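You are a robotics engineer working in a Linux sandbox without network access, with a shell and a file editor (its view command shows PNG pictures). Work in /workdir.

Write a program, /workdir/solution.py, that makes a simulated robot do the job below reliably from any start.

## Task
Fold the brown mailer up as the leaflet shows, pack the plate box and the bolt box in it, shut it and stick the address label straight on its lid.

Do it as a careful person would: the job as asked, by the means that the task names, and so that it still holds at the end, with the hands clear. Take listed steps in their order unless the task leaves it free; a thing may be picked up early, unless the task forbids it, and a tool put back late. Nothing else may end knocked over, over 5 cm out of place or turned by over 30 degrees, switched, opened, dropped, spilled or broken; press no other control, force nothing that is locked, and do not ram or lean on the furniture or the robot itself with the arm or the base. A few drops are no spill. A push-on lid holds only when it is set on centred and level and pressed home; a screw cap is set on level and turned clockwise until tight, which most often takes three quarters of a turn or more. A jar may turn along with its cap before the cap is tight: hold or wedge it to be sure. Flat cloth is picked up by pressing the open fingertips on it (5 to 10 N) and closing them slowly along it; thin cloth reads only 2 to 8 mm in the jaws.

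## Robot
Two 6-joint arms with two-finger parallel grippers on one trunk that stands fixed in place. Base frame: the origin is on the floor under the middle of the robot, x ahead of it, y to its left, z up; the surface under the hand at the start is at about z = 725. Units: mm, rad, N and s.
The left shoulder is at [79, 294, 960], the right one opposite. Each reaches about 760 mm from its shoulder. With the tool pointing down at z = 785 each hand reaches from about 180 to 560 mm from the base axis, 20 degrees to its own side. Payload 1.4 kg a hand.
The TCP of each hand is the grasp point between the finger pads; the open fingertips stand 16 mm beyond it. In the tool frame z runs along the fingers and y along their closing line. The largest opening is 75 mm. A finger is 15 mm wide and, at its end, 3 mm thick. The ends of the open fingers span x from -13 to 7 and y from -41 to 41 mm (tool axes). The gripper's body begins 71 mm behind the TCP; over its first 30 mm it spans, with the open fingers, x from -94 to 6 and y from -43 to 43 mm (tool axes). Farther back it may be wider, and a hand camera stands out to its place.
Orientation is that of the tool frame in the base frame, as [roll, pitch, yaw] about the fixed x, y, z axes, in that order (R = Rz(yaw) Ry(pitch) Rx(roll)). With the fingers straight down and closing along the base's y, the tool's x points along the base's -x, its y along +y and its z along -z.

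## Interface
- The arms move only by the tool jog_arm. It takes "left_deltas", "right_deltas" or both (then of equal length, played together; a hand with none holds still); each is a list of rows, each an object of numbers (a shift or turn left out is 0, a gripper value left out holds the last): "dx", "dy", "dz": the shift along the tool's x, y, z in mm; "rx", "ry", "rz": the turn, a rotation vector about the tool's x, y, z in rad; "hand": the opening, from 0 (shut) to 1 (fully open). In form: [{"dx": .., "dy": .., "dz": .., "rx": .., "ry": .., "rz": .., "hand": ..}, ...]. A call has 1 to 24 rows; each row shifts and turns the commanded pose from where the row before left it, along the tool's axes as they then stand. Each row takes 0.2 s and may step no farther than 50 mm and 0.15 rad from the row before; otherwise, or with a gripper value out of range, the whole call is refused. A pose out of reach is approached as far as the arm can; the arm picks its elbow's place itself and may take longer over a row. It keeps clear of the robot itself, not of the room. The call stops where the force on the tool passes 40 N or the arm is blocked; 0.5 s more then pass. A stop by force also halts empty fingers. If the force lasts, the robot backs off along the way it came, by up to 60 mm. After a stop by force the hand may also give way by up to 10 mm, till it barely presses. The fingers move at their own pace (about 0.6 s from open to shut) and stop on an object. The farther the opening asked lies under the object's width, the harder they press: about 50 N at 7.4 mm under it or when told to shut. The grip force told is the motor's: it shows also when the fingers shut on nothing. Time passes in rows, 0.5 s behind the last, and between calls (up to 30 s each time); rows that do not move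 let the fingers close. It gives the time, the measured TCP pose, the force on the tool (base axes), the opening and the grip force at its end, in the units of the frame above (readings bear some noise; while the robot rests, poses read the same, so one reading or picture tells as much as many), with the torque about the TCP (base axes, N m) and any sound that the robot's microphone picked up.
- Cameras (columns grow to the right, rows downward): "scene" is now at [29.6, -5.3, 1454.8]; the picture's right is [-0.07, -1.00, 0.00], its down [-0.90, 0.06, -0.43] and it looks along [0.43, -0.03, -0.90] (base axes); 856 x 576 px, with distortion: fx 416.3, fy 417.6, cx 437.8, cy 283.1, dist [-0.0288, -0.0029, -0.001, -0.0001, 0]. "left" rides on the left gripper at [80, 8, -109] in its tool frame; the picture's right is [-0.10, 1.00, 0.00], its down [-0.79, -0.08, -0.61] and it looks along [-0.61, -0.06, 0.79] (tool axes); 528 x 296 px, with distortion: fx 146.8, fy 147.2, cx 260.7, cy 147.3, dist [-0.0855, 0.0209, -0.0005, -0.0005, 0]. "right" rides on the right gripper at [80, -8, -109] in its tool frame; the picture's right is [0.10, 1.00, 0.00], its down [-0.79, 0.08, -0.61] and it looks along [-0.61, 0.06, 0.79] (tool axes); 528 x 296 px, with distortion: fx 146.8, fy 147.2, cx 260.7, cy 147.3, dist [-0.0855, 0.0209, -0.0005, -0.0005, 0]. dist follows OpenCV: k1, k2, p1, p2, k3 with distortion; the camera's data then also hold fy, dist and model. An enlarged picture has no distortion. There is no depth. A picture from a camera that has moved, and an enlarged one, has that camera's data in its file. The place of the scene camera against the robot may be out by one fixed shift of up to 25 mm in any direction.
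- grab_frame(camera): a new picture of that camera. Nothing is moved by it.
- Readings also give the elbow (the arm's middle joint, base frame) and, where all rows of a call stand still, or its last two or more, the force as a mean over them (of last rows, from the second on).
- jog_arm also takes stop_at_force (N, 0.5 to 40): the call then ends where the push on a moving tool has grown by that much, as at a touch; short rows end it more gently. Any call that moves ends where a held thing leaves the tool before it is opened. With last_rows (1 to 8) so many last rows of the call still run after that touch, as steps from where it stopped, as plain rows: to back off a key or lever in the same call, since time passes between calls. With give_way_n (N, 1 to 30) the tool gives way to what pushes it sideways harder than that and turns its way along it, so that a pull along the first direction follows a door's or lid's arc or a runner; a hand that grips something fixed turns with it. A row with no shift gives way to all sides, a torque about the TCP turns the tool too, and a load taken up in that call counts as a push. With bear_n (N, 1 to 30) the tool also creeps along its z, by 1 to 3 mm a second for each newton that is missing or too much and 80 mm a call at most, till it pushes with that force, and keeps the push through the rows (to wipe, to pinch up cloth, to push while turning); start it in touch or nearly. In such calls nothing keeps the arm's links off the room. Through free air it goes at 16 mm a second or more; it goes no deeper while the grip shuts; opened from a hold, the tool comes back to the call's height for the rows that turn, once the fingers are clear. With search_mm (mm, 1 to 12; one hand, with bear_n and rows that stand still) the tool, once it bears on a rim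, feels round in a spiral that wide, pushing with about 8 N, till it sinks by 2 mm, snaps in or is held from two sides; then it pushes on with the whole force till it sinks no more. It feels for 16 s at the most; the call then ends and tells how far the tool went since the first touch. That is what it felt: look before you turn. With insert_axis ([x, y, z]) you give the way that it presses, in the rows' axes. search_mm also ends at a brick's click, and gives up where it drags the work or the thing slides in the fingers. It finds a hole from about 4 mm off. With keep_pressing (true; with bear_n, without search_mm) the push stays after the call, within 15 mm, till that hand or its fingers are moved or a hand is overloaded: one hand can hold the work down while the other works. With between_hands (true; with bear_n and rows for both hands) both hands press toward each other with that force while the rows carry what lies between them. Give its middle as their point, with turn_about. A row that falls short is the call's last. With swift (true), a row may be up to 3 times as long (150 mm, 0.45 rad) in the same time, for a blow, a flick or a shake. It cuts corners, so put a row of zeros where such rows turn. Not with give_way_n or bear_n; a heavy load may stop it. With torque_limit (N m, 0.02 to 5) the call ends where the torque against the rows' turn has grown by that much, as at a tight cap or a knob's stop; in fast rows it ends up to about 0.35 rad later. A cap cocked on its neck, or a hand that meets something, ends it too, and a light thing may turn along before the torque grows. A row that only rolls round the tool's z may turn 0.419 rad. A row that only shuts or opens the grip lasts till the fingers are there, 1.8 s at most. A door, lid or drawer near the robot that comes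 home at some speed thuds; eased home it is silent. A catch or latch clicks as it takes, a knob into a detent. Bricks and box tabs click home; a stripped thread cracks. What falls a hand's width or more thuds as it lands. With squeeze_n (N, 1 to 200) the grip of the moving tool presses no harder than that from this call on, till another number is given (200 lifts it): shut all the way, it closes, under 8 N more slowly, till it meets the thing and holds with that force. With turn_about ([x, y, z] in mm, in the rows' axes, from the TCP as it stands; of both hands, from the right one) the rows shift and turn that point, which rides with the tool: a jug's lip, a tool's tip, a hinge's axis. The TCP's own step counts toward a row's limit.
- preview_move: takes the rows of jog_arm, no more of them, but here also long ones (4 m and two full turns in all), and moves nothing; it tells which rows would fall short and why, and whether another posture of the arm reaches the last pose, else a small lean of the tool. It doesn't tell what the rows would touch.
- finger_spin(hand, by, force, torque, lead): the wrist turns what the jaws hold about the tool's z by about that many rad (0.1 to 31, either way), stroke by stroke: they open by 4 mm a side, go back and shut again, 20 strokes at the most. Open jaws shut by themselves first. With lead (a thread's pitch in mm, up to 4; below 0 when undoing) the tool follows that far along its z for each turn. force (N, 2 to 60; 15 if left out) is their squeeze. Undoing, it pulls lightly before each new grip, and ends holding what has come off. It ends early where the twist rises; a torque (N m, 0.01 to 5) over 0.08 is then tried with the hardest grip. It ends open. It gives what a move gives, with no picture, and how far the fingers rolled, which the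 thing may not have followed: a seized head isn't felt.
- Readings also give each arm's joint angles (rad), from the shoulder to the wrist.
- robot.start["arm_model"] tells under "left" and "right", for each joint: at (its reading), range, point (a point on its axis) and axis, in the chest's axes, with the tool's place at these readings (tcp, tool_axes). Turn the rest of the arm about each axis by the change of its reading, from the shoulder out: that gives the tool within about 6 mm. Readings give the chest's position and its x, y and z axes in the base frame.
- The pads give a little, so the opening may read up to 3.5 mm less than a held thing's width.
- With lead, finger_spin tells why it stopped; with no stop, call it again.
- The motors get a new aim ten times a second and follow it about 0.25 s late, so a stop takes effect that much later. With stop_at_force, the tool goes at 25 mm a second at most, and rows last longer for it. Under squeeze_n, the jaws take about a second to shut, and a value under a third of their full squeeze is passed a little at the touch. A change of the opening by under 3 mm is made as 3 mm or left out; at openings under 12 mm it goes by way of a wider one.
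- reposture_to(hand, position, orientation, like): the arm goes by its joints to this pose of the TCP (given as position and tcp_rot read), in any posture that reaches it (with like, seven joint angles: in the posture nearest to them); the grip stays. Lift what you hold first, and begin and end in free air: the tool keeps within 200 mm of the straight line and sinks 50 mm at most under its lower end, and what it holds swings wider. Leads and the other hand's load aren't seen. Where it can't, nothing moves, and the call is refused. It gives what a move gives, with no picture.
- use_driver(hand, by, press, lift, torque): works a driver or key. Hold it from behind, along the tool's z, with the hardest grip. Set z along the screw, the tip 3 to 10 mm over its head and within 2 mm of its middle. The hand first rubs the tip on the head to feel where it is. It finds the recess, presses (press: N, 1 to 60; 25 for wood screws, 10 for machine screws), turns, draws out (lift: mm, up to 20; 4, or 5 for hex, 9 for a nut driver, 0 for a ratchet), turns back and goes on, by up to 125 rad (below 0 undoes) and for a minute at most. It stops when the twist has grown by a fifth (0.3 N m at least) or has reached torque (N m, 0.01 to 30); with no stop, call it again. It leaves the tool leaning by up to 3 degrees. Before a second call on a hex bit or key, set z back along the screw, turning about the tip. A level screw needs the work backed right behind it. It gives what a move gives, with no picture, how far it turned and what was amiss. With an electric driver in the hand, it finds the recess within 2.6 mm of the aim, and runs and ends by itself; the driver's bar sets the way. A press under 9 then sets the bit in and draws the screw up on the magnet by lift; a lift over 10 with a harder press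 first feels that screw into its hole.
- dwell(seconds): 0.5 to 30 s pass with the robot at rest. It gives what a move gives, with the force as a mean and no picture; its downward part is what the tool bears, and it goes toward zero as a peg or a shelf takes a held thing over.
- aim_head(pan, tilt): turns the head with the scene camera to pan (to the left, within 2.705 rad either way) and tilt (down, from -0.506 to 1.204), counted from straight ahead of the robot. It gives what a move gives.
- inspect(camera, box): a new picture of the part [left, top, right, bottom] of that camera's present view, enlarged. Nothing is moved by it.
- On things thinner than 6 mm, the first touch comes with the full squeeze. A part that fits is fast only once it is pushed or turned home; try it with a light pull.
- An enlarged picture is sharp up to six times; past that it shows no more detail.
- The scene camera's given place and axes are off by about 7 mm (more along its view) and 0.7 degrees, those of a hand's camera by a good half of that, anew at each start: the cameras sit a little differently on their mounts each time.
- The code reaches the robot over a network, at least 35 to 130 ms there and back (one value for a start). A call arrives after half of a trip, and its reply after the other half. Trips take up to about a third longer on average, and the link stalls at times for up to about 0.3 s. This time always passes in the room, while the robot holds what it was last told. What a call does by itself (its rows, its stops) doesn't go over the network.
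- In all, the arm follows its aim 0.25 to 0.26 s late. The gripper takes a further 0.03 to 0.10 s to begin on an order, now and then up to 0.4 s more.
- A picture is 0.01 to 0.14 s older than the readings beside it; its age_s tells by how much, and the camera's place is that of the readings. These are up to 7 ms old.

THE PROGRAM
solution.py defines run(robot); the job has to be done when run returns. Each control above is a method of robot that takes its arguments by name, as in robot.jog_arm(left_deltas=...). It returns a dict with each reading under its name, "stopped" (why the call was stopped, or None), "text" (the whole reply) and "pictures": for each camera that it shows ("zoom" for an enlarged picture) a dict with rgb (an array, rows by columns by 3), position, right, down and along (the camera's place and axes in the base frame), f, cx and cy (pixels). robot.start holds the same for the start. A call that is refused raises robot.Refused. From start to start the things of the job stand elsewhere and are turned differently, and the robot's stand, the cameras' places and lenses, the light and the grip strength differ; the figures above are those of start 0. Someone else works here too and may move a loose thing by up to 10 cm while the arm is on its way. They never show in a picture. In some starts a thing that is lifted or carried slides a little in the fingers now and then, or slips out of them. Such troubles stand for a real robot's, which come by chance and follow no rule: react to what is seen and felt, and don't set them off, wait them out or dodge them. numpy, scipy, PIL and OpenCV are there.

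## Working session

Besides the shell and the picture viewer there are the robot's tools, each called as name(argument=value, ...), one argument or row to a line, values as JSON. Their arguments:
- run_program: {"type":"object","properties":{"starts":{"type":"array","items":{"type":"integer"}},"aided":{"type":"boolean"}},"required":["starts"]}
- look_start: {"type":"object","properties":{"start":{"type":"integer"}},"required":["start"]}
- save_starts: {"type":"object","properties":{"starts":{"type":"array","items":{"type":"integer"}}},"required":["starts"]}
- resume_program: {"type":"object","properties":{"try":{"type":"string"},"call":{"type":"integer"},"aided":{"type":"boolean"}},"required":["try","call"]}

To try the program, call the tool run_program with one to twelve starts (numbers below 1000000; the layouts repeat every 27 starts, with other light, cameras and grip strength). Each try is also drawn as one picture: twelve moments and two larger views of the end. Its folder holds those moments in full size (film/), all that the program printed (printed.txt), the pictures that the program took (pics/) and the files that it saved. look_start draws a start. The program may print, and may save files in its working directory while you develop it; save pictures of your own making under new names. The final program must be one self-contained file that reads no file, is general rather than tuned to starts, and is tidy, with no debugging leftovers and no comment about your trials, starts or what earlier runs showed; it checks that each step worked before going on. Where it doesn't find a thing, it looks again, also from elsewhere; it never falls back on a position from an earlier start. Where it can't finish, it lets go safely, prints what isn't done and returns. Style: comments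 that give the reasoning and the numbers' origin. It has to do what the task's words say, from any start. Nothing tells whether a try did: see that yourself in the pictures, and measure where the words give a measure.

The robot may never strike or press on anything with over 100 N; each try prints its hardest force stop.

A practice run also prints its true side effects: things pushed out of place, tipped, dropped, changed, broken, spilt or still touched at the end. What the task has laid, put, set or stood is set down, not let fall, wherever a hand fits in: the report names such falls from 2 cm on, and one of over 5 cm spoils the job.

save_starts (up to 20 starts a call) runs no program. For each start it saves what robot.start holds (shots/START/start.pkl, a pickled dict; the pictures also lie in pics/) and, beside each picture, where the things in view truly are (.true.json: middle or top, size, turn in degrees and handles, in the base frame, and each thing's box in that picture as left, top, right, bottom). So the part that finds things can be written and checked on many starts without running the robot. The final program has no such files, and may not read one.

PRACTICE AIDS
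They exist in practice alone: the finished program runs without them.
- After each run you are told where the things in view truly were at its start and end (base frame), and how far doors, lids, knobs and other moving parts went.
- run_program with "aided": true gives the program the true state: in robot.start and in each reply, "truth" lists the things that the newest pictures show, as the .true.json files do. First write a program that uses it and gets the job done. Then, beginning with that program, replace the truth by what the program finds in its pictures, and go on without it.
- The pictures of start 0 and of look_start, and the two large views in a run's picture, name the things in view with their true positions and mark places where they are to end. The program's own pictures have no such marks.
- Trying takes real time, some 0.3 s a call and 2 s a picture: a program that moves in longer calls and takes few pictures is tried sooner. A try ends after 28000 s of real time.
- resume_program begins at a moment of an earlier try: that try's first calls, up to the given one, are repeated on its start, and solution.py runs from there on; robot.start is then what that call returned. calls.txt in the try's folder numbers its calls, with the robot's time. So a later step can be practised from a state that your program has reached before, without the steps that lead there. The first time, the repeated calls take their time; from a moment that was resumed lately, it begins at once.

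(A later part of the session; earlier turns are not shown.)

```bash
cd /workdir; ls; wc -l src/*.py exp.py devlayer.py; cat build.sh; cat src/a_base.py
```

```text
__pycache__
build.sh
core.py
dev.py
devlayer.py
dry.py
exp.py
last.sh
maps.py
old
pics
runs
shots
solution.py
src
start0
t1.py
t2.py
t3.py
tmp
vis.py
  231 src/a_base.py
   91 src/b_mailer.py
  102 src/c_rig.py
  301 src/d_see.py
  312 src/m_job.py
   28 exp.py
  124 devlayer.py
 1189 total
#!/bin/bash
# ./build.sh exp.py : core + dev layer + experiment -> solution.py
cd /workdir; cat src/[a-y]_*.py > core.py
if [ -n "$1" ]; then cat core.py devlayer.py $1 > solution.py; else cat core.py src/z_*.py > solution.py; fi
import cv2
import numpy as np
from scipy.spatial import cKDTree
from scipy.spatial.transform import Rotation

UP = np.array([0.0, 0.0, 1.0])
HANDS = ("left", "right")
OTHER = {"left": "right", "right": "left"}
# The sign of the mailer's x on each hand's side (x runs to the robot's right, y to the lid).
SIDE = {"left": -1, "right": 1}


class GiveUp(Exception):
    """The job cannot go on; the text says what is not done."""


class Blocked(Exception):
    """A move ended before its last row."""


# ---------------------------------------------------------------- geometry

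def vec(*v):
    return np.array(v, float)


def unit(v):
    return v / np.linalg.norm(v, axis=-1, keepdims=True)


def turn(rotvec):
    return cv2.Rodrigues(np.asarray(rotvec, float))[0]


def rotvec(R):
    return Rotation.from_matrix(R).as_rotvec()


def sin(deg):
    return np.sin(np.radians(deg))


def cos(deg):
    return np.cos(np.radians(deg))


def wrap(deg):
    return (deg + 180) % 360 - 180


def yawed(deg):
    return turn(UP * np.radians(deg))


def axes(z, x):
    """The tool attitude with its fingers along z and its camera side as near to x as can be."""
    z = unit(np.asarray(z, float))
    x = unit(x - z * (x @ z))
    return np.column_stack([x, np.cross(z, x), z])


def pointing(azimuth, tilt, camera):
    """Fingers `tilt` degrees off straight down towards `azimuth`, the camera on the side `camera`."""
    return axes(vec(cos(azimuth) * sin(tilt), sin(azimuth) * sin(tilt), -cos(tilt)),
                vec(cos(camera), sin(camera), 0))


class Frame:
    """A place on the table: an origin and a turn about the vertical."""

    def __init__(self, origin, yaw):
        self.origin, self.yaw, self.R = np.asarray(origin, float), float(yaw), yawed(yaw)

    def __call__(self, *p):
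        return self.origin + np.asarray(p[0] if len(p) == 1 else p, float) @ self.R.T

    def local(self, p):
        return (np.asarray(p, float) - self.origin) @ self.R


# ---------------------------------------------------------------- the arms

# The middle of the shut fingertips in the tool frame (task sheet: 16 mm beyond the TCP).
TIP = vec(1, 0, 16)
OPEN = 75.0


def fingertip(R, towards, opening=OPEN):
    """The tool point at the tip of that finger which lies towards the given direction."""
    return TIP + vec(0, np.sign(R[:, 1] @ towards) * (opening / 2 + 1), 0)


class Aim:
    """A waypoint: tool point `at` on `point` with attitude R, exerting `force` there."""

    def __init__(self, point, R, opening=None, force=None, at=TIP):
        self.point, self.R, self.opening, self.at = np.asarray(point, float), R, opening, at
        self.force = None if force is None else np.asarray(force, float)

    @property
    def tcp(self):
        return self.point - self.R @ self.at

    def moved(self, shift, opening=None, force=None):
        return Aim(self.point + shift, self.R, self.opening if opening is None else opening, force, self.at)

    def placed(self, frame):
        """The same waypoint, given in `frame`, in base coordinates."""
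        force = None if self.force is None else frame.R @ self.force
        return Aim(frame(self.point), frame.R @ self.R, self.opening, force, self.at)


class Arm:
    """Kinematics of one arm, with its link lengths taken from robot.start["arm_model"]."""

    JOINTS = [0, 1, 3, 4, 5, 6]       # the third of the seven readings is no joint and stays 0
    # N m per rad: the torque read over how far each joint stays behind its command.
    # The links bend by another 6 % of that, which only the hand's camera shows.
    STIFFNESS = vec(80, 80, 80, 10, 10, 10) / 1.06

    # What the calibration may find, as standard deviations: offsets of the six joints (degrees), a shift
    # of the whole arm (mm), and the hand camera's shift (mm) and turn (degrees) on its mount.
    SLACK = vec(1, 1, 1, 4, 4, 4, 10, 10, 10, 3, 3, 3, 0.4, 0.4, 0.4)

    def __init__(self, model, chest):
        self.errors = np.zeros(len(self.SLACK))
        pick = lambda key: np.array(model[key], float)[self.JOINTS]
        self.rest, self.range = pick("at"), pick("range")
        self.points, self.axes = pick("point") + chest, unit(pick("axis"))
        self.tcp = np.array(model["tcp"]) + chest
        u, _, v = np.linalg.svd(np.array(model["tool_axes"]).T)
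        self.R = u @ v
        # With all joints at zero the arm stands upright, which lays its lengths bare.
        p, R, pts, axs = self.chain(np.zeros(6))
        self.sign = -np.sign(axs[0, 2])
        self.foot, self.shoulder = pts[0], pts[1]
        self.upper = np.linalg.norm(pts[2] - pts[1])
        fore = pts[3] - pts[2]
        self.fore, self.crank = np.linalg.norm(fore), np.arctan2(fore[0], fore[2])
        wrist = vec(pts[5, 0], pts[4, 1], pts[4, 2])
        self.neck, self.wrist = np.linalg.norm(wrist - pts[3]), R.T @ (wrist - p)

    def chain(self, q):
        R, t, pts, axs = np.eye(3), np.zeros(3), [], []
        for point, axis, angle in zip(self.points, self.axes, q - self.rest):
            pts.append(R @ point + t)
            axs.append(R @ axis)
            Q = turn(axis * angle)
            t, R = R @ (point - Q @ point) + t, R @ Q
        return R @ self.tcp + t, R @ self.R, np.array(pts), np.array(axs)

    def solve(self, p, R, true=True):
        """Joint readings for true (or read) TCP poses of any leading shape, their least distance from a
        limit (negative if out of reach), and the places of shoulder, elbow, wrist pitch joint and wrist."""
        dot = lambda a, b: (a * b).sum(-1)
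        offsets, shift = np.radians(self.errors[:6]) * true, self.errors[6:9] * true
        wrist = p - shift + R @ self.wrist
        azimuth = np.arctan2(wrist[..., 1] - self.foot[1], wrist[..., 0] - self.foot[0])
        out = np.stack([np.cos(azimuth), np.sin(azimuth), 0 * azimuth], -1)
        across = np.cross(UP, out)
        z, x = R[..., 2], R[..., 0]
        pitch = np.arctan2(dot(z, out), z[..., 2]) % (2 * np.pi)
        neck = np.sin(pitch)[..., None] * out + np.cos(pitch)[..., None] * UP
        joint = wrist - self.neck * neck
        shoulder = vec(*self.foot[:2], self.shoulder[2]) + (self.shoulder[0] - self.foot[0]) * out
        r, h = dot(joint - shoulder, out), (joint - shoulder)[..., 2]
        bend = (r * r + h * h - self.upper ** 2 - self.fore ** 2) / (2 * self.upper * self.fore)
        gamma = np.arccos(np.clip(bend, -1, 1))
        q2 = np.arctan2(r, h) - np.arctan2(self.fore * np.sin(gamma), self.upper + self.fore * np.cos(gamma))
        q3 = gamma - self.crank
        x0 = np.cos(pitch)[..., None] * out - np.sin(pitch)[..., None] * UP
        q = np.stack([-self.sign * azimuth, q2, q3, pitch - q2 - q3,
                      np.arccos(np.clip(-self.sign * dot(z, across), -1, 1)),
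                      -self.sign * np.arctan2(dot(np.cross(x0, x), z), dot(x0, x))], -1) - offsets
        margin = np.minimum(q - self.range[:, 0], self.range[:, 1] - q).min(-1)
        # A nearly stretched elbow counts as a limit too: there the arm cannot push along itself.
        margin = np.minimum(margin, 3 * (0.94 - bend))
        elbow = shoulder + self.upper * (np.sin(q2)[..., None] * out + np.cos(q2)[..., None] * UP)
        return q, margin, np.stack([shoulder, elbow, joint, wrist], -2) + shift

    def place(self, q, errors=None):
        """The true pose at these joint readings."""
        errors = self.errors if errors is None else errors
        p, R = self.chain(q + np.radians(errors[:6]))[:2]
        return p + errors[6:9], R

    def true(self, p, R, errors=None):
        """The true pose for a pose as it is read."""
        q = self.solve(p, R, False)[0]
        (p0, R0), (p1, R1) = self.chain(q)[:2], self.place(q, errors)
        return p + p1 - p0, R1 @ R0.T @ R

    def command(self, aim):
        """The pose to command so that the soft joints, once bent, give the aim's pose and force."""
        q = self.solve(aim.tcp, aim.R)[0]
        p0, R0 = self.place(q)
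        if aim.force is not None:
            pts, axs = self.chain(q + np.radians(self.errors[:6]))[2:]
            q = q + np.cross(axs, aim.point - self.errors[6:9] - pts) @ aim.force / 1000 / self.STIFFNESS
        p1, R1 = self.chain(q)[:2]
        return aim.tcp + p1 - p0, R1 @ R0.T @ aim.R


def hand_balls(opening):
    """Balls (x, y, z, radius; tool frame) that fill fingers, slide, motor and camera."""
    finger = [(1, 1, 13, 3), (-4, 3, 0, 6), (-2, 4, -15, 7), (-20, 4, -12, 6), (-2, 7, -32, 9),
              (-22, 7, -32, 9), (-42, 6, -32, 8)]
    balls = [(x, s * (opening / 2 + y), z, r) for x, y, z, r in finger for s in (-1, 1)]
    balls += [(x, s * (opening / 2 + 10), -58, 13) for x in (-6, -32, -58, -85) for s in (-1, 1)]
    balls += [(x, y, -86, 20) for x in (-12, -44, -76) for y in (-26, 0, 26)]
    balls += [(-44, 0, -120, 34), (-44, 0, -166, 40), (10, 0, -127, 9), (35, 0, -127, 9),
              (60, 0, -127, 9), (86, 0, -126, 22)]
    return np.array(balls, float)


def arm_balls(arm, p, R, opening):
    """Centres (leading shape of p, ball, 3) and radii of the balls that fill a whole arm."""
    hand = hand_balls(opening)
    joints = arm.solve(p, R)[2]
    t = np.linspace(0.2, 1, 5)[:, None]
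    links = [joints[..., i, None, :] * (1 - t) + joints[..., i + 1, None, :] * t for i in (0, 1)]
    shoulder, elbow, joint, wrist = np.moveaxis(joints, -2, 0)
    motor = wrist + 65 * unit(np.cross(wrist - joint, np.cross(elbow - shoulder, joint - elbow)))
    centres = p[..., None, :] + hand[:, :3] @ np.swapaxes(R, -1, -2)
    return np.concatenate([centres, motor[..., None, :]] + links, -2), np.r_[hand[:, 3], 35, np.full(10, 42.0)]


def gap(a, b):
    """The least distance between two sets of balls."""
    distance = np.linalg.norm(a[0][..., :, None, :] - b[0][..., None, :, :], axis=-1)
    return (distance - a[1][:, None] - b[1]).min((-1, -2))
```

```bash
cd /workdir; cat src/b_mailer.py src/c_rig.py
```

```text
# ---------------------------------------------------------------- the mailer

CARD = 3.0


def _blank():
    """The die-cut blank, measured off a rectified picture (mm; x along the box, y to the lid).
    name: (parent, a point of its crease, the way it lies from there, outline)."""
    both = lambda half: half + [(-x, y) for x, y in half[::-1]]
    notch = [(11, -124), (8, -117), (3, -113.5)]
    panels = {
        "base": (None, None, None, both([(108, -62), (108, 62)])),
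        "front": ("base", (0, -62), (0, -1), both([(105.5, -62), (105.5, -124)] + notch)),
        "back": ("base", (0, 62), (0, 1), both([(105, 62), (105, 124.6)])),
        "lid": ("back", (0, 124.6), (0, 1), both([(97, 124.6), (97, 243)])),
        "tuck": ("lid", (0, 243), (0, 1), both([(92.5, 243), (92.5, 282), (90, 291), (83, 298), (73, 301)])),
    }
    ear = [(105, 64), (159, 64), (163, 68), (163, 106), (138, 120), (105, 121.5)]
    wing = [(97, 128), (108, 130), (120, 138), (134, 153), (151, 177), (151, 220), (97, 238)]
    for hand, s in SIDE.items():
        flap = lambda parent, x, outline: (parent, (s * x, 0), (s, 0), [(s * a, b) for a, b in outline])
        panels.update({
            f"{hand} front ear": flap("front", 105, [(x, -y) for x, y in ear]),
            f"{hand} back ear": flap("back", 105, ear),
            f"{hand} wing": flap("lid", 96.5, wing),
            f"{hand} outer": flap("base", 108, [(108, -63), (171, -63), (171, 63), (108, 63)]),
            f"{hand} top": flap(f"{hand} outer", 171, [(171, -59), (177.4, -59), (177.4, 59), (171, 59)]),
            f"{hand} inner": flap(f"{hand} top", 177.4, [(177.4, -59), (240, -56), (240, 56), (177.4, 59)]),
        })
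    return panels


PANELS = _blank()


class Hinge:
    """A crease through `point`; its flap lies along `flat` at 0 degrees and along `raised` at 90."""

    def __init__(self, point, flat, raised=UP):
        self.point, self.flat, self.raised = np.asarray(point, float), np.asarray(flat, float), raised

    def along(self, angle):
        return self.flat * cos(angle) + self.raised * sin(angle)

    def normal(self, angle):
        return self.along(angle + 90)

    def at(self, angle, radius, behind=0.0):
        """A point `radius` out on the flap and `behind` it on the side that pushes it on."""
        return self.point + radius * self.along(angle) - behind * self.normal(angle)


def panel_poses(angles):
    """For each panel the (R, t) that takes points of the flat blank to their folded places."""
    poses = {}
    for name, (parent, point, way, _) in PANELS.items():
        if parent is None:
            poses[name] = np.eye(3), vec(0, 0, CARD / 2)
            continue
        R, t = poses[parent]
        Q, pivot = turn(vec(way[1], -way[0], 0) * np.radians(angles.get(name, 0.0))), vec(*point, 0)
        poses[name] = R @ Q, t + R @ (pivot - Q @ pivot)
    return poses


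def crease(name, angles, x=0.0, y=0.0):
    """The named panel's crease as it now stands (mailer frame), taken at blank position x or y."""
    parent, point, way, _ = PANELS[name]
    R, t = panel_poses(angles)[parent]
    return Hinge(R @ vec(point[0] or x, point[1] or y, 0) + t, R @ vec(*way, 0), R @ UP)


def _samples(outline, pitch=14):
    outline = np.array(outline, np.float32)
    low, high = outline.min(0), outline.max(0)
    grid = [(x, y) for x in np.arange(low[0], high[0], pitch) for y in np.arange(low[1], high[1], pitch)]
    points = [p for p in grid if cv2.pointPolygonTest(outline, (float(p[0]), float(p[1])), True) > 4]
    for a, b in zip(outline, np.roll(outline, -1, 0)):
        points += list(np.linspace(a, b, int(np.linalg.norm(b - a) / pitch) + 1, endpoint=False))
    return np.c_[np.array(points), np.zeros(len(points))]


SAMPLES = {name: _samples(panel[3]) for name, panel in PANELS.items()}


def card_points(angles, names=PANELS):
    """Points all over the folded card (mailer frame)."""
    poses = panel_poses(angles)
    return np.vstack([SAMPLES[name] @ poses[name][0].T + poses[name][1] for name in names])


# ---------------------------------------------------------------- moving the hands

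class Rig:
    """Both arms. The robot takes relative rows only, so the commanded poses are kept here."""

    def __init__(self, robot):
        self.robot, self.reading = robot, robot.start
        chest = np.array(robot.start["chest position"], float)
        self.arms = {h: Arm(robot.start["arm_model"][h], chest) for h in HANDS}
        self.commanded = {h: self.read(h) for h in HANDS}
        self.mounts = {h: (robot.start["pictures"][h]["position"] - self.read(h)[0]) @ self.read(h)[1] for h in HANDS}
        self.aims = {h: self.here(h) for h in HANDS}

    def read(self, hand):
        return (np.array(self.reading[hand + "_position"], float),
                Rotation.from_euler("xyz", self.reading[hand + "_tcp_rot"]).as_matrix())

    def pose(self, hand):
        return self.arms[hand].true(*self.read(hand))

    def camera_error(self, hand, read, errors=None):
        """The rigid motion (R, t) from where the hand's camera is said to be to where it is."""
        arm = self.arms[hand]
        errors = arm.errors if errors is None else errors
        p, R = arm.true(*read, errors)
        Q = R @ turn(np.radians(errors[12:])) @ read[1].T
        return Q, p + R @ (self.mounts[hand] + errors[9:12]) - Q @ (read[0] + read[1] @ self.mounts[hand])

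    def tip(self, hand, at=TIP):
        p, R = self.pose(hand)
        return p + R @ at

    def here(self, hand, at=TIP):
        return Aim(self.tip(hand, at), self.pose(hand)[1], at=at)

    def force(self, hand):
        """The force on the tool."""
        return np.array(self.reading[hand + "_ft_force"], float)

    def opening(self, hand):
        return self.reading[hand + "_gripper_width"]

    def jog(self, **arguments):
        self.reading = self.robot.jog_arm(**arguments)

    def go(self, paths, step=30.0, swing=0.13, **options):
        """Plays {hand: aim or list of aims} together, `step` mm and `swing` rad a row at the most."""
        paths = {h: path if isinstance(path, list) else [path] for h, path in paths.items()}
        now, rows, states = dict(self.commanded), {h: [] for h in paths}, []
        for i in range(max(map(len, paths.values()))):
            aims = {h: path[min(i, len(path) - 1)] for h, path in paths.items()}
            goals, start = {h: self.arms[h].command(aim) for h, aim in aims.items()}, dict(now)
            turns = {h: rotvec(start[h][1].T @ goals[h][1]) for h in paths}
            count = int(np.ceil(max(1, *(max(np.linalg.norm(goals[h][0] - start[h][0]) / step,
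                                             np.linalg.norm(turns[h]) / swing) - 1e-6 for h in paths))))
            for share in np.arange(1, count + 1) / count:
                for h, aim in aims.items():
                    p = start[h][0] + (goals[h][0] - start[h][0]) * share
                    R = start[h][1] @ turn(turns[h] * share)
                    delta = np.r_[now[h][1].T @ (p - now[h][0]), rotvec(now[h][1].T @ R)]
                    rows[h].append(dict(zip(("dx", "dy", "dz", "rx", "ry", "rz"), map(float, delta))))
                    if aim.opening is not None:
                        rows[h][-1]["hand"] = float(np.clip(aim.opening / OPEN, 0, 1))
                    now[h] = p, R
                states.append(dict(now))
        for i in range(0, len(states), 24):
            self.jog(**{h + "_deltas": r[i:i + 24] for h, r in rows.items()}, **options)
            self.commanded = states[min(i + 23, len(states) - 1)]
            if self.reading["stopped"] or "out of reach" in self.reading["text"]:
                # A stop by force puts the commands of both hands where the hands are.
                for h in HANDS if self.reading["stopped"] else paths:
                    self.commanded[h], self.aims[h] = self.read(h), self.here(h)
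                raise Blocked(self.reading["stopped"] or "a pose is out of reach")
        self.aims.update({h: path[-1] for h, path in paths.items()})

    def wait(self, seconds):
        self.reading = self.robot.dwell(seconds=seconds)

    def touch(self, hand, aim):
        """Lowers the tool point from where it is onto the surface at `aim`; gives the height read there."""
        self.go({hand: [aim.moved(12 * UP), aim.moved(-2 * UP), aim.moved(-4 * UP, force=-3 * UP)]}, step=7)
        return self.tip(hand, aim.at)[2]

    def balls(self, hand, aim=None, opening=None):
        aim = aim or self.aims[hand]
        return arm_balls(self.arms[hand], aim.tcp, aim.R, self.opening(hand) if opening is None else opening)

    def margin(self, hand, p, R):
        """How far poses are from the arm's limits (rad). The robot refuses poses with any part of the
        hand within 170 mm of the trunk's middle plane; 100 mm from there count as one radian."""
        balls = hand_balls(OPEN)
        ahead = (p[..., None, 0] + R[..., 0, :] @ balls[:, :3].T - balls[:, 3]).min(-1)
        return np.minimum(self.arms[hand].solve(p, R)[1], (ahead - 160) / 100)

    def glide(self, hand, start, end):
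        """Waypoints from one aim to another with all joints turning evenly, which keeps off their limits."""
        arm = self.arms[hand]
        a, b = arm.solve(start.tcp, start.R)[0], arm.solve(end.tcp, end.R)[0]
        poses = [arm.place(q) for q in np.linspace(a, b, int(np.abs(b - a).max() / 0.1) + 2)[1:-1]]
        return [Aim(p + R @ TIP, R, end.opening) for p, R in poses] + [end]
```

```bash
cd /workdir; cat src/m_job.py
```

```text
# ---------------------------------------------------------------- the job

BASE = (-100, 104, -58, 58)


def stack(aims):
    return np.array([a.tcp for a in aims]), np.array([a.R for a in aims])


class Job:
    def __init__(self, robot):
        self.robot, self.rig = robot, Rig(robot)
        self.table = 725.0
        self.mailer, self.angles = None, {}
        self.things = {}
        self.holding = None
        self.scene, self.scene_error = robot.start["pictures"]["scene"], (np.eye(3), np.zeros(3))

    # ------------------------------------------------------------ looking

    def view(self, camera, points=None):
        """A new picture; with `points` an enlarged one of the part that shows them."""
        rig = self.rig
        error = self.scene_error if camera == "scene" else rig.camera_error(camera, rig.read(camera))
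        balls = [rig.balls(h, rig.here(h)) for h in HANDS]
        balls = np.vstack([b[0] for b in balls]), np.concatenate([b[1] for b in balls])
        if points is None:
            picture = self.robot.grab_frame(camera=camera)["pictures"][camera]
            self.scene = picture if camera == "scene" else self.scene
        else:
            whole = View(self.scene, balls, error)
            pixels = whole.project(points)
            low, high = np.maximum(pixels.min(0) - 20, 0), np.minimum(pixels.max(0) + 20, whole.size - 1)
            picture = self.robot.inspect(camera=camera, box=[int(v) for v in (*low, *high)])["pictures"]["zoom"]
        return View(picture, balls, error)

    def find_blank(self):
        view = self.view("scene")
        frame = locate_card(view, {}, self.table)[1]
        card, share, _ = fit_card([view], Card(frame, {}), {"place": (15, 4), "camera": (3, 0.3)}, (8, 6, 4, 3, 3))
        self.mailer = card.frame
        return share

    def look(self, place=(6, 2), cameras=("scene",), **creases):
        """Measures the mailer anew. The arguments say how far its place and creases may have changed."""
        region = self.mailer(np.vstack([card_points(self.angles), card_points({}, ["base"]) * 1.5]))
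        views = [self.view(camera, region if camera == "scene" else None) for camera in cameras]
        slack = {"place": place, "camera": (0.7, 0.1), **{n: creases.get(n.replace(" ", "_"), 1.5) for n in CREASES}}
        card, share, covariance = fit_card(views, Card(self.mailer, self.angles), slack, (40, 30, 20, 12, 8, 5, 4, 4))
        self.note(f"look share {share:.2f} moved {self.mailer.local(card.frame.origin)[:2]} {card.frame.yaw - self.mailer.yaw:.1f}",
                  *[f"{n}={a:.0f}~{s:.1f}" for (n, a), s in zip(card.angles.items(), np.sqrt(np.diag(covariance))[3:]) if abs(a) > 3])
        self.mailer, self.angles = card.frame, card.angles
        self.shown(views, card)
        return share

    def shown(self, views, card):
        pass

    def viewpoints(self, hand, count):
        """Poses over the blank whose pictures show much of its outline, with the wrist as varied as can be."""
        random, tree, outline = np.random.default_rng(1), self.obstacles(), self.mailer(card_points({}))
        options = []
        while len(options) < 150:
            R = pointing(random.uniform(-180, 180), random.uniform(0, 55), random.uniform(-180, 180))
            aim = Aim(self.mailer(random.uniform(-200, 200), random.uniform(-130, 250), random.uniform(60, 140)), R, 0)
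            # The hand's camera sits 80 mm out and 109 mm back, and looks 38 degrees across the fingers.
            sight = unit(outline - aim.tcp - R @ vec(80, 0, -109)) @ R
            shown = (np.abs(sight @ vec(0.79, 0, 0.61)) < 0.85 * (sight @ vec(-0.61, 0, 0.79))) & (sight[:, 0] > -0.85)
            if shown.mean() > 0.55 and self.reach(hand, [aim]) > 0.2 and self.clearance(hand, [aim], tree)[0] > 50:
                options.append(aim)
        joints = self.rig.arms[hand].solve(*stack(options))[0]
        chosen = [int(np.argmax([a.point[2] - 200 * a.R[2, 2] for a in options]))]
        while len(chosen) < count:
            chosen.append(np.linalg.norm(joints[:, None] - joints[chosen], axis=2).min(1).argmax())
        return [options[chosen[0]]] + [options[i] for i in sorted(chosen[1:], key=lambda i: joints[i, 5])]

    def calibrate(self):
        calibration = Calibration(self.rig, self.mailer)
        for hand in HANDS:
            for aim in self.viewpoints(hand, 8):
                self.travel(hand, aim)
                self.rig.wait(0.5)
                view = self.view(hand)
                _, share, covariance = fit_card([view], Card(self.mailer, {}), {"camera": (15, 5)}, (25, 25, 16, 12, 8, 5, 4, 3, 3))
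                if share > 0.65:
                    misses = calibration.add_view(hand, view, covariance[-6:, -6:])
                    self.mailer = calibration.frame()
            # Pictures leave some doubt how far the camera is behind the fingertips; a touch settles it.
            options = [Aim(p, pointing(0, 0, 180), 0) for p in self.mailer(card_points({}, ("base", "front", "back", "lid")))
                       if abs(self.mailer.local(p)[0]) < 80 and -100 < self.mailer.local(p)[1] < 220]
            spot = max(options, key=lambda a: self.reach(hand, [a])).moved(CARD / 2 * UP)
            self.travel(hand, spot.moved(25 * UP))
            self.rig.touch(hand, spot)
            misses = calibration.add_touch(hand)
            self.mailer = calibration.frame()
            self.let_go(hand)
            self.travel(hand, self.home(hand))
        view = self.view("scene", self.mailer(card_points({})))
        share = fit_card([view], Card(self.mailer, {}), {"camera": (15, 1)}, (40, 30, 16, 12, 8, 5, 4, 3, 3))[1]
        self.scene_error = view.error()
        self.note(f"calibrated {calibration.found * 10} misses {misses * 10} scene {share:.2f} {view.eye - view.told[0]}")

    # ------------------------------------------------------------ getting about

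    def obstacles(self, card=True):
        clouds = list(self.things.values()) + ([self.mailer(card_points(self.angles))] if card else [])
        return cKDTree(np.vstack(clouds))

    def clearance(self, hand, aims, tree, other=None):
        """For each aim the arm's least distance from things, table, robot and other arm."""
        opening = self.rig.opening(hand) if aims[-1].opening is None else aims[-1].opening
        centres, radii = balls = arm_balls(self.rig.arms[hand], *stack(aims), opening)
        free = np.minimum(tree.query(centres)[0] - 3, centres[..., 2] - self.table) - radii
        return np.minimum(free.min(-1), gap(balls, other or self.rig.balls(OTHER[hand])) - 15)

    def reach(self, hand, aims):
        return self.rig.margin(hand, *stack(aims)).min()

    def home(self, hand, height=230):
        s = -SIDE[hand]
        return Aim(vec(300, s * 400, self.table + height), pointing(0, 10, 180), self.rig.aims[hand].opening)

    def travel(self, hand, goal):
        """Takes a hand that is clear of everything to `goal`, round whatever is in the way."""
        rig, tree = self.rig, self.obstacles()
        start = rig.aims[hand]
        start = Aim(start.point, start.R, goal.opening, at=start.at)
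        need = min(20, self.clearance(hand, [start, goal], tree).min() - 1)
        random, best = np.random.default_rng(0), None
        for attempt in range(120):
            vias = []
            if attempt in (1, 2):
                vias = [start.moved(50 * attempt * UP), goal.moved(50 * attempt * UP)]
            elif attempt > 2:
                vias = [a.moved(random.uniform(0, 100) * UP - random.uniform(0, 80) * a.R[:, 2]) for a in (start, goal)]
                if attempt % 2:
                    vias.insert(1, self.home(hand).moved(random.normal(0, 50, 3), goal.opening))
            stops = [start] + vias + [goal]
            if vias and self.reach(hand, vias) < 0.03:
                continue
            path = [a for one, two in zip(stops, stops[1:]) for a in rig.glide(hand, one, two)]
            if self.reach(hand, path) < min(0, self.reach(hand, [start, goal])):
                continue
            free = self.clearance(hand, path, tree).min()
            if best is None or free > best[0]:
                best = free, path
            if free >= need:
                break
        self.note(f"travel {hand} attempt {attempt} free {best[0]:.0f} need {need:.0f}")
        rig.go({hand: best[1]}, step=45, swing=0.145)

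    def note(self, *text):
        pass

    # ------------------------------------------------------------ holding the card down

    def holder(self, hand, panel, cost, work, shapes):
        """The best way for `hand` to stand with both fingertips on the rectangle `panel`, clear of the
        other hand's aims `work` and of the card in all `shapes`; `cost` rates a spot in mm."""
        rig, (x0, x1, y0, y1) = self.rig, panel
        options = []
        for tilt in (0, 12, 24, 36):
            for azimuth in range(0, 360, 30):
                for camera in (azimuth, azimuth + 180) if tilt else (azimuth,):
                    R = pointing(azimuth, tilt, camera)
                    dx, dy = np.abs(R[:2, 1]) * 38 + 8
                    if x1 - x0 > 2 * dx and y1 - y0 > 2 * dy:
                        options += [Aim((x, y, CARD), R, OPEN) for x in np.arange(x0 + dx, x1 - dx, 18)
                                    for y in np.linspace(y0 + dy, y1 - dy, 4)]
        price = np.array([0.1 * cost(*a.point[:2]) + 0.35 * np.degrees(np.arccos(-a.R[2, 2])) for a in options])
        options = [a.placed(self.mailer) for a in options]
        margin = rig.margin(hand, *stack(options))
        other = rig.arms[OTHER[hand]]
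        poses = [pose for a in work for a in [a.placed(self.mailer)] for pose in ((a.tcp, a.R), other.true(*other.command(a)))]
        balls = arm_balls(other, *map(np.array, zip(*poses)), max(a.opening for a in work))
        worker = cKDTree(balls[0].reshape(-1, 3)), np.tile(balls[1], len(poses))
        cards = np.vstack([card_points(shape) for shape in shapes])
        tree = cKDTree(np.vstack([self.mailer(cards[cards[:, 2] > 6]), *self.things.values()]))
        best = -1e9, None
        for i in sorted(np.flatnonzero(margin > 0.15), key=lambda i: price[i]):
            if 20 - price[i] < best[0]:
                break
            centres, radii = rig.balls(hand, options[i], OPEN)
            pressed = rig.arms[hand].command(options[i].moved(0, force=-28 * UP))
            distance, nearest = worker[0].query([centres, arm_balls(rig.arms[hand], *pressed, OPEN)[0]], 12)
            apart = (distance - worker[1][nearest]).min((0, 2)) - 15
            free = (np.minimum(apart, tree.query(centres)[0]) - radii).min()
            score = min(free, 20) + 3 * min(free, 0) - price[i]
            if score > best[0]:
                best = score, options[i], free
        self.note(f"holder {hand} free {best[2]:.0f} at {self.mailer.local(best[1].point)} z {self.mailer.R.T @ best[1].R[:, 2] * 10} x {self.mailer.R.T @ best[1].R[:, 0] * 10}")
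        return best[1]

    def hold(self, hand, panel, cost, work, shapes, force=26):
        aim = self.holder(hand, panel, cost, work, shapes)
        self.travel(hand, aim.moved(25 * UP))
        self.rig.go({hand: [aim.moved(8 * UP), aim, aim.moved(0, force=-force * UP)]}, step=10)
        self.holding = hand

    def let_go(self, hand, rise=30):
        aim, self.holding = self.rig.aims[hand], None
        self.rig.go({hand: [aim.moved(0), aim.moved(rise * UP)]}, step=15)

    def slide(self, hand, spot, path, force=12):
        """Drags the mailer by two fingertips on `spot` through the frames of `path`."""
        options = [Aim((*spot, CARD), pointing(azimuth, tilt, azimuth + 180), OPEN)
                   for tilt in (0, 12, 24, 36) for azimuth in range(0, 360, 15)]
        scores = [min(self.reach(hand, [a.placed(f) for f in [self.mailer] + path]), 0.3) + 0.5 * -a.R[2, 2] for a in options]
        aim = options[int(np.argmax(scores))]
        start = aim.placed(self.mailer)
        self.travel(hand, start.moved(25 * UP))
        self.rig.go({hand: [start.moved(8 * UP), start, start.moved(0, force=-force * UP)]}, step=10)
        # Card on the table has a friction of about 0.5, which bends the wrist back unless it is fed forward.
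        aims = [start] + [aim.placed(f) for f in path]
        self.rig.go({hand: [b.moved(0, force=force * (0.5 * unit(b.point - a.point + 1e-3 * UP) - UP))
                            for a, b in zip(aims, aims[1:])]}, step=10, swing=0.06)
        self.rig.go({hand: aims[-1].moved(0, force=-force * UP)})
        self.mailer = path[-1]
        self.let_go(hand)

    # ------------------------------------------------------------ folding

    def play(self, hand, aims, **options):
        """Plays aims given in the mailer's frame. A hand that holds the card down leans against their push."""
        paths = {hand: [a.placed(self.mailer) for a in aims]}
        if self.holding == OTHER[hand]:
            stand = self.rig.aims[self.holding]
            paths[self.holding] = [stand.moved(0, force=stand.force * UP - (0 if a.force is None else 0.7 * a.force * (1 - UP)))
                                   for a in paths[hand]]
        self.rig.go(paths, **options)

    @staticmethod
    def strut(track, R, push, lift):
        """Aims that carry a cut edge along `track`, a list of (hinge, angle, length), by friction."""
        return [Aim(hinge.at(angle, length + 3), R, 0, min(1, 0.3 + i / 4) * lift * hinge.normal(angle) - push * hinge.along(angle))
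                for i, (hinge, angle, length) in enumerate(track)]

    def lift_edge(self, hand, aims, out):
        """Sets the shut fingers on the table beside a flat flap's edge, pushes against it and carries it
        up along `aims`. The push is what makes the friction, so it comes before the rise."""
        rig, edge = self.rig, aims[0].moved(-aims[0].point * UP)
        outside = edge.moved(9 * out)
        self.travel(hand, outside.moved(25 * UP).placed(self.mailer))
        floor = (rig.touch(hand, outside.placed(self.mailer)) - self.table) * UP
        push = aims[0].force * (1 - UP)
        self.play(hand, [outside.moved(floor - 1.5 * UP), edge.moved(floor - 1.5 * UP - 10 * out),
                         edge.moved(floor - 2 * UP - 10 * out, force=push)], step=7)
        felt = (self.mailer.local(rig.tip(hand)) - edge.point) * (0 if self.dry else 1)
        self.note(f"edge read {felt}")
        self.snap("push", at=edge.point)
        for k in range(0, len(aims), 4):
            self.play(hand, [a.moved(felt, force=a.force) for a in aims[k:k + 4]], step=5)
            self.snap("strut", at=edge.point)
        self.play(hand, [aims[-1].moved(felt), aims[-1].moved(felt + 45 * out)], step=15)

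    def fold_front(self):
        hand, hinge = "left", crease("front", {}, x=-30)
        lift = self.strut([(hinge, a, 62) for a in np.linspace(0, 62, 12)], pointing(90, 8, 180), 12, 5)
        finger = lambda point, tilt, force=None: Aim(point, pointing(90, tilt, 180), 0, force)
        start = finger(hinge.at(0, 66, -12), 22)
        arc = [finger(hinge.at(a, 50, 4), np.interp(a, (30, 60, 120), (25, 32, 15)),
                      np.interp(a, (30, 60), (2, 8)) * hinge.normal(a)) for a in range(30, 151, 10)]
        self.hold("right", BASE, lambda x, y: abs(x + 30), lift[::3], [{"front": 70}], 28)
        self.lift_edge(hand, lift, hinge.flat)
        self.snap("left")
        self.play(hand, [start] + arc[:5], step=12)
        self.snap("up")
        self.play(hand, [arc[3].moved(0), arc[1].moved(0)], step=12)
        self.let_go("right")
        self.angles["front"] = 40
        self.hold("right", (0, 170, -56, 56), lambda x, y: abs(x + 30), arc[4::2], [{"front": a} for a in (90, 120, 145)])
        self.play(hand, arc[2:9], step=12)
        self.snap("110")
        self.play(hand, arc[9:], step=12)
        self.snap("over")
        self.rig.wait(8)
        self.snap("over")
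        self.play(hand, [a.moved(0) for a in arc[:2:-1]] + [arc[3].moved(vec(0, -15, 60))], step=15)
        self.angles["front"] = 85
        self.snap("front")

    def fold_back(self):
        hand, s = "left", -1
        track = [(crease("left wing", {"back": a}, y=196), np.interp(a, (0, 8, 40), (0, 10, 18)), 54.5) for a in np.linspace(0, 44, 12)]
        lift = self.strut(track, pointing(90, 12, -90), 7, 2.5)
        self.hold("right", BASE, lambda x, y: abs(x - 30) - 2 * y, lift[::3], [{**self.angles, "back": 50}], 28)
        self.lift_edge(hand, lift, vec(s, 0, 0))
        self.angles["back"] = 20
        self.snap("left", at=(0, 100, 50))
        hinge = crease("back", {}, x=s * 70)
        finger = lambda point, azimuth, force=None: Aim(point, pointing(90 + s * (90 - azimuth), 52, -90), 0, force)
        under = finger(hinge.at(0, 105, -10), 15)
        scoop = [under.moved(vec(s * 130, 0, 25)), under.moved(vec(s * 110, 0, 0)), under]
        arc = [finger(hinge.at(a, 108, 6), np.interp(a, (20, 70), (15, 0)), 3.5 * hinge.normal(a)) for a in range(20, 156, 9)]
        self.let_go("right")
        self.hold("right", (112, 240, -56, 56), lambda x, y: x, arc[6::2], [{**self.angles, "back": a} for a in (90, 110, 130, 145)])
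        self.travel(hand, scoop[0].placed(self.mailer))
        self.play(hand, scoop, step=15)
        self.snap("scoop")
        self.play(hand, arc[:5], step=15)
        self.snap("up")
        self.play(hand, arc[5:10], step=15)
        self.snap("100")
        self.play(hand, arc[10:], step=15)
        self.snap("over")
        self.rig.wait(8)
        self.snap("over")
        self.play(hand, [a.moved(0) for a in arc[:4:-1]] + [arc[5].moved(vec(s * 110, 0, 20))], step=25)
        self.angles["back"] = 85
        self.snap("back")
```

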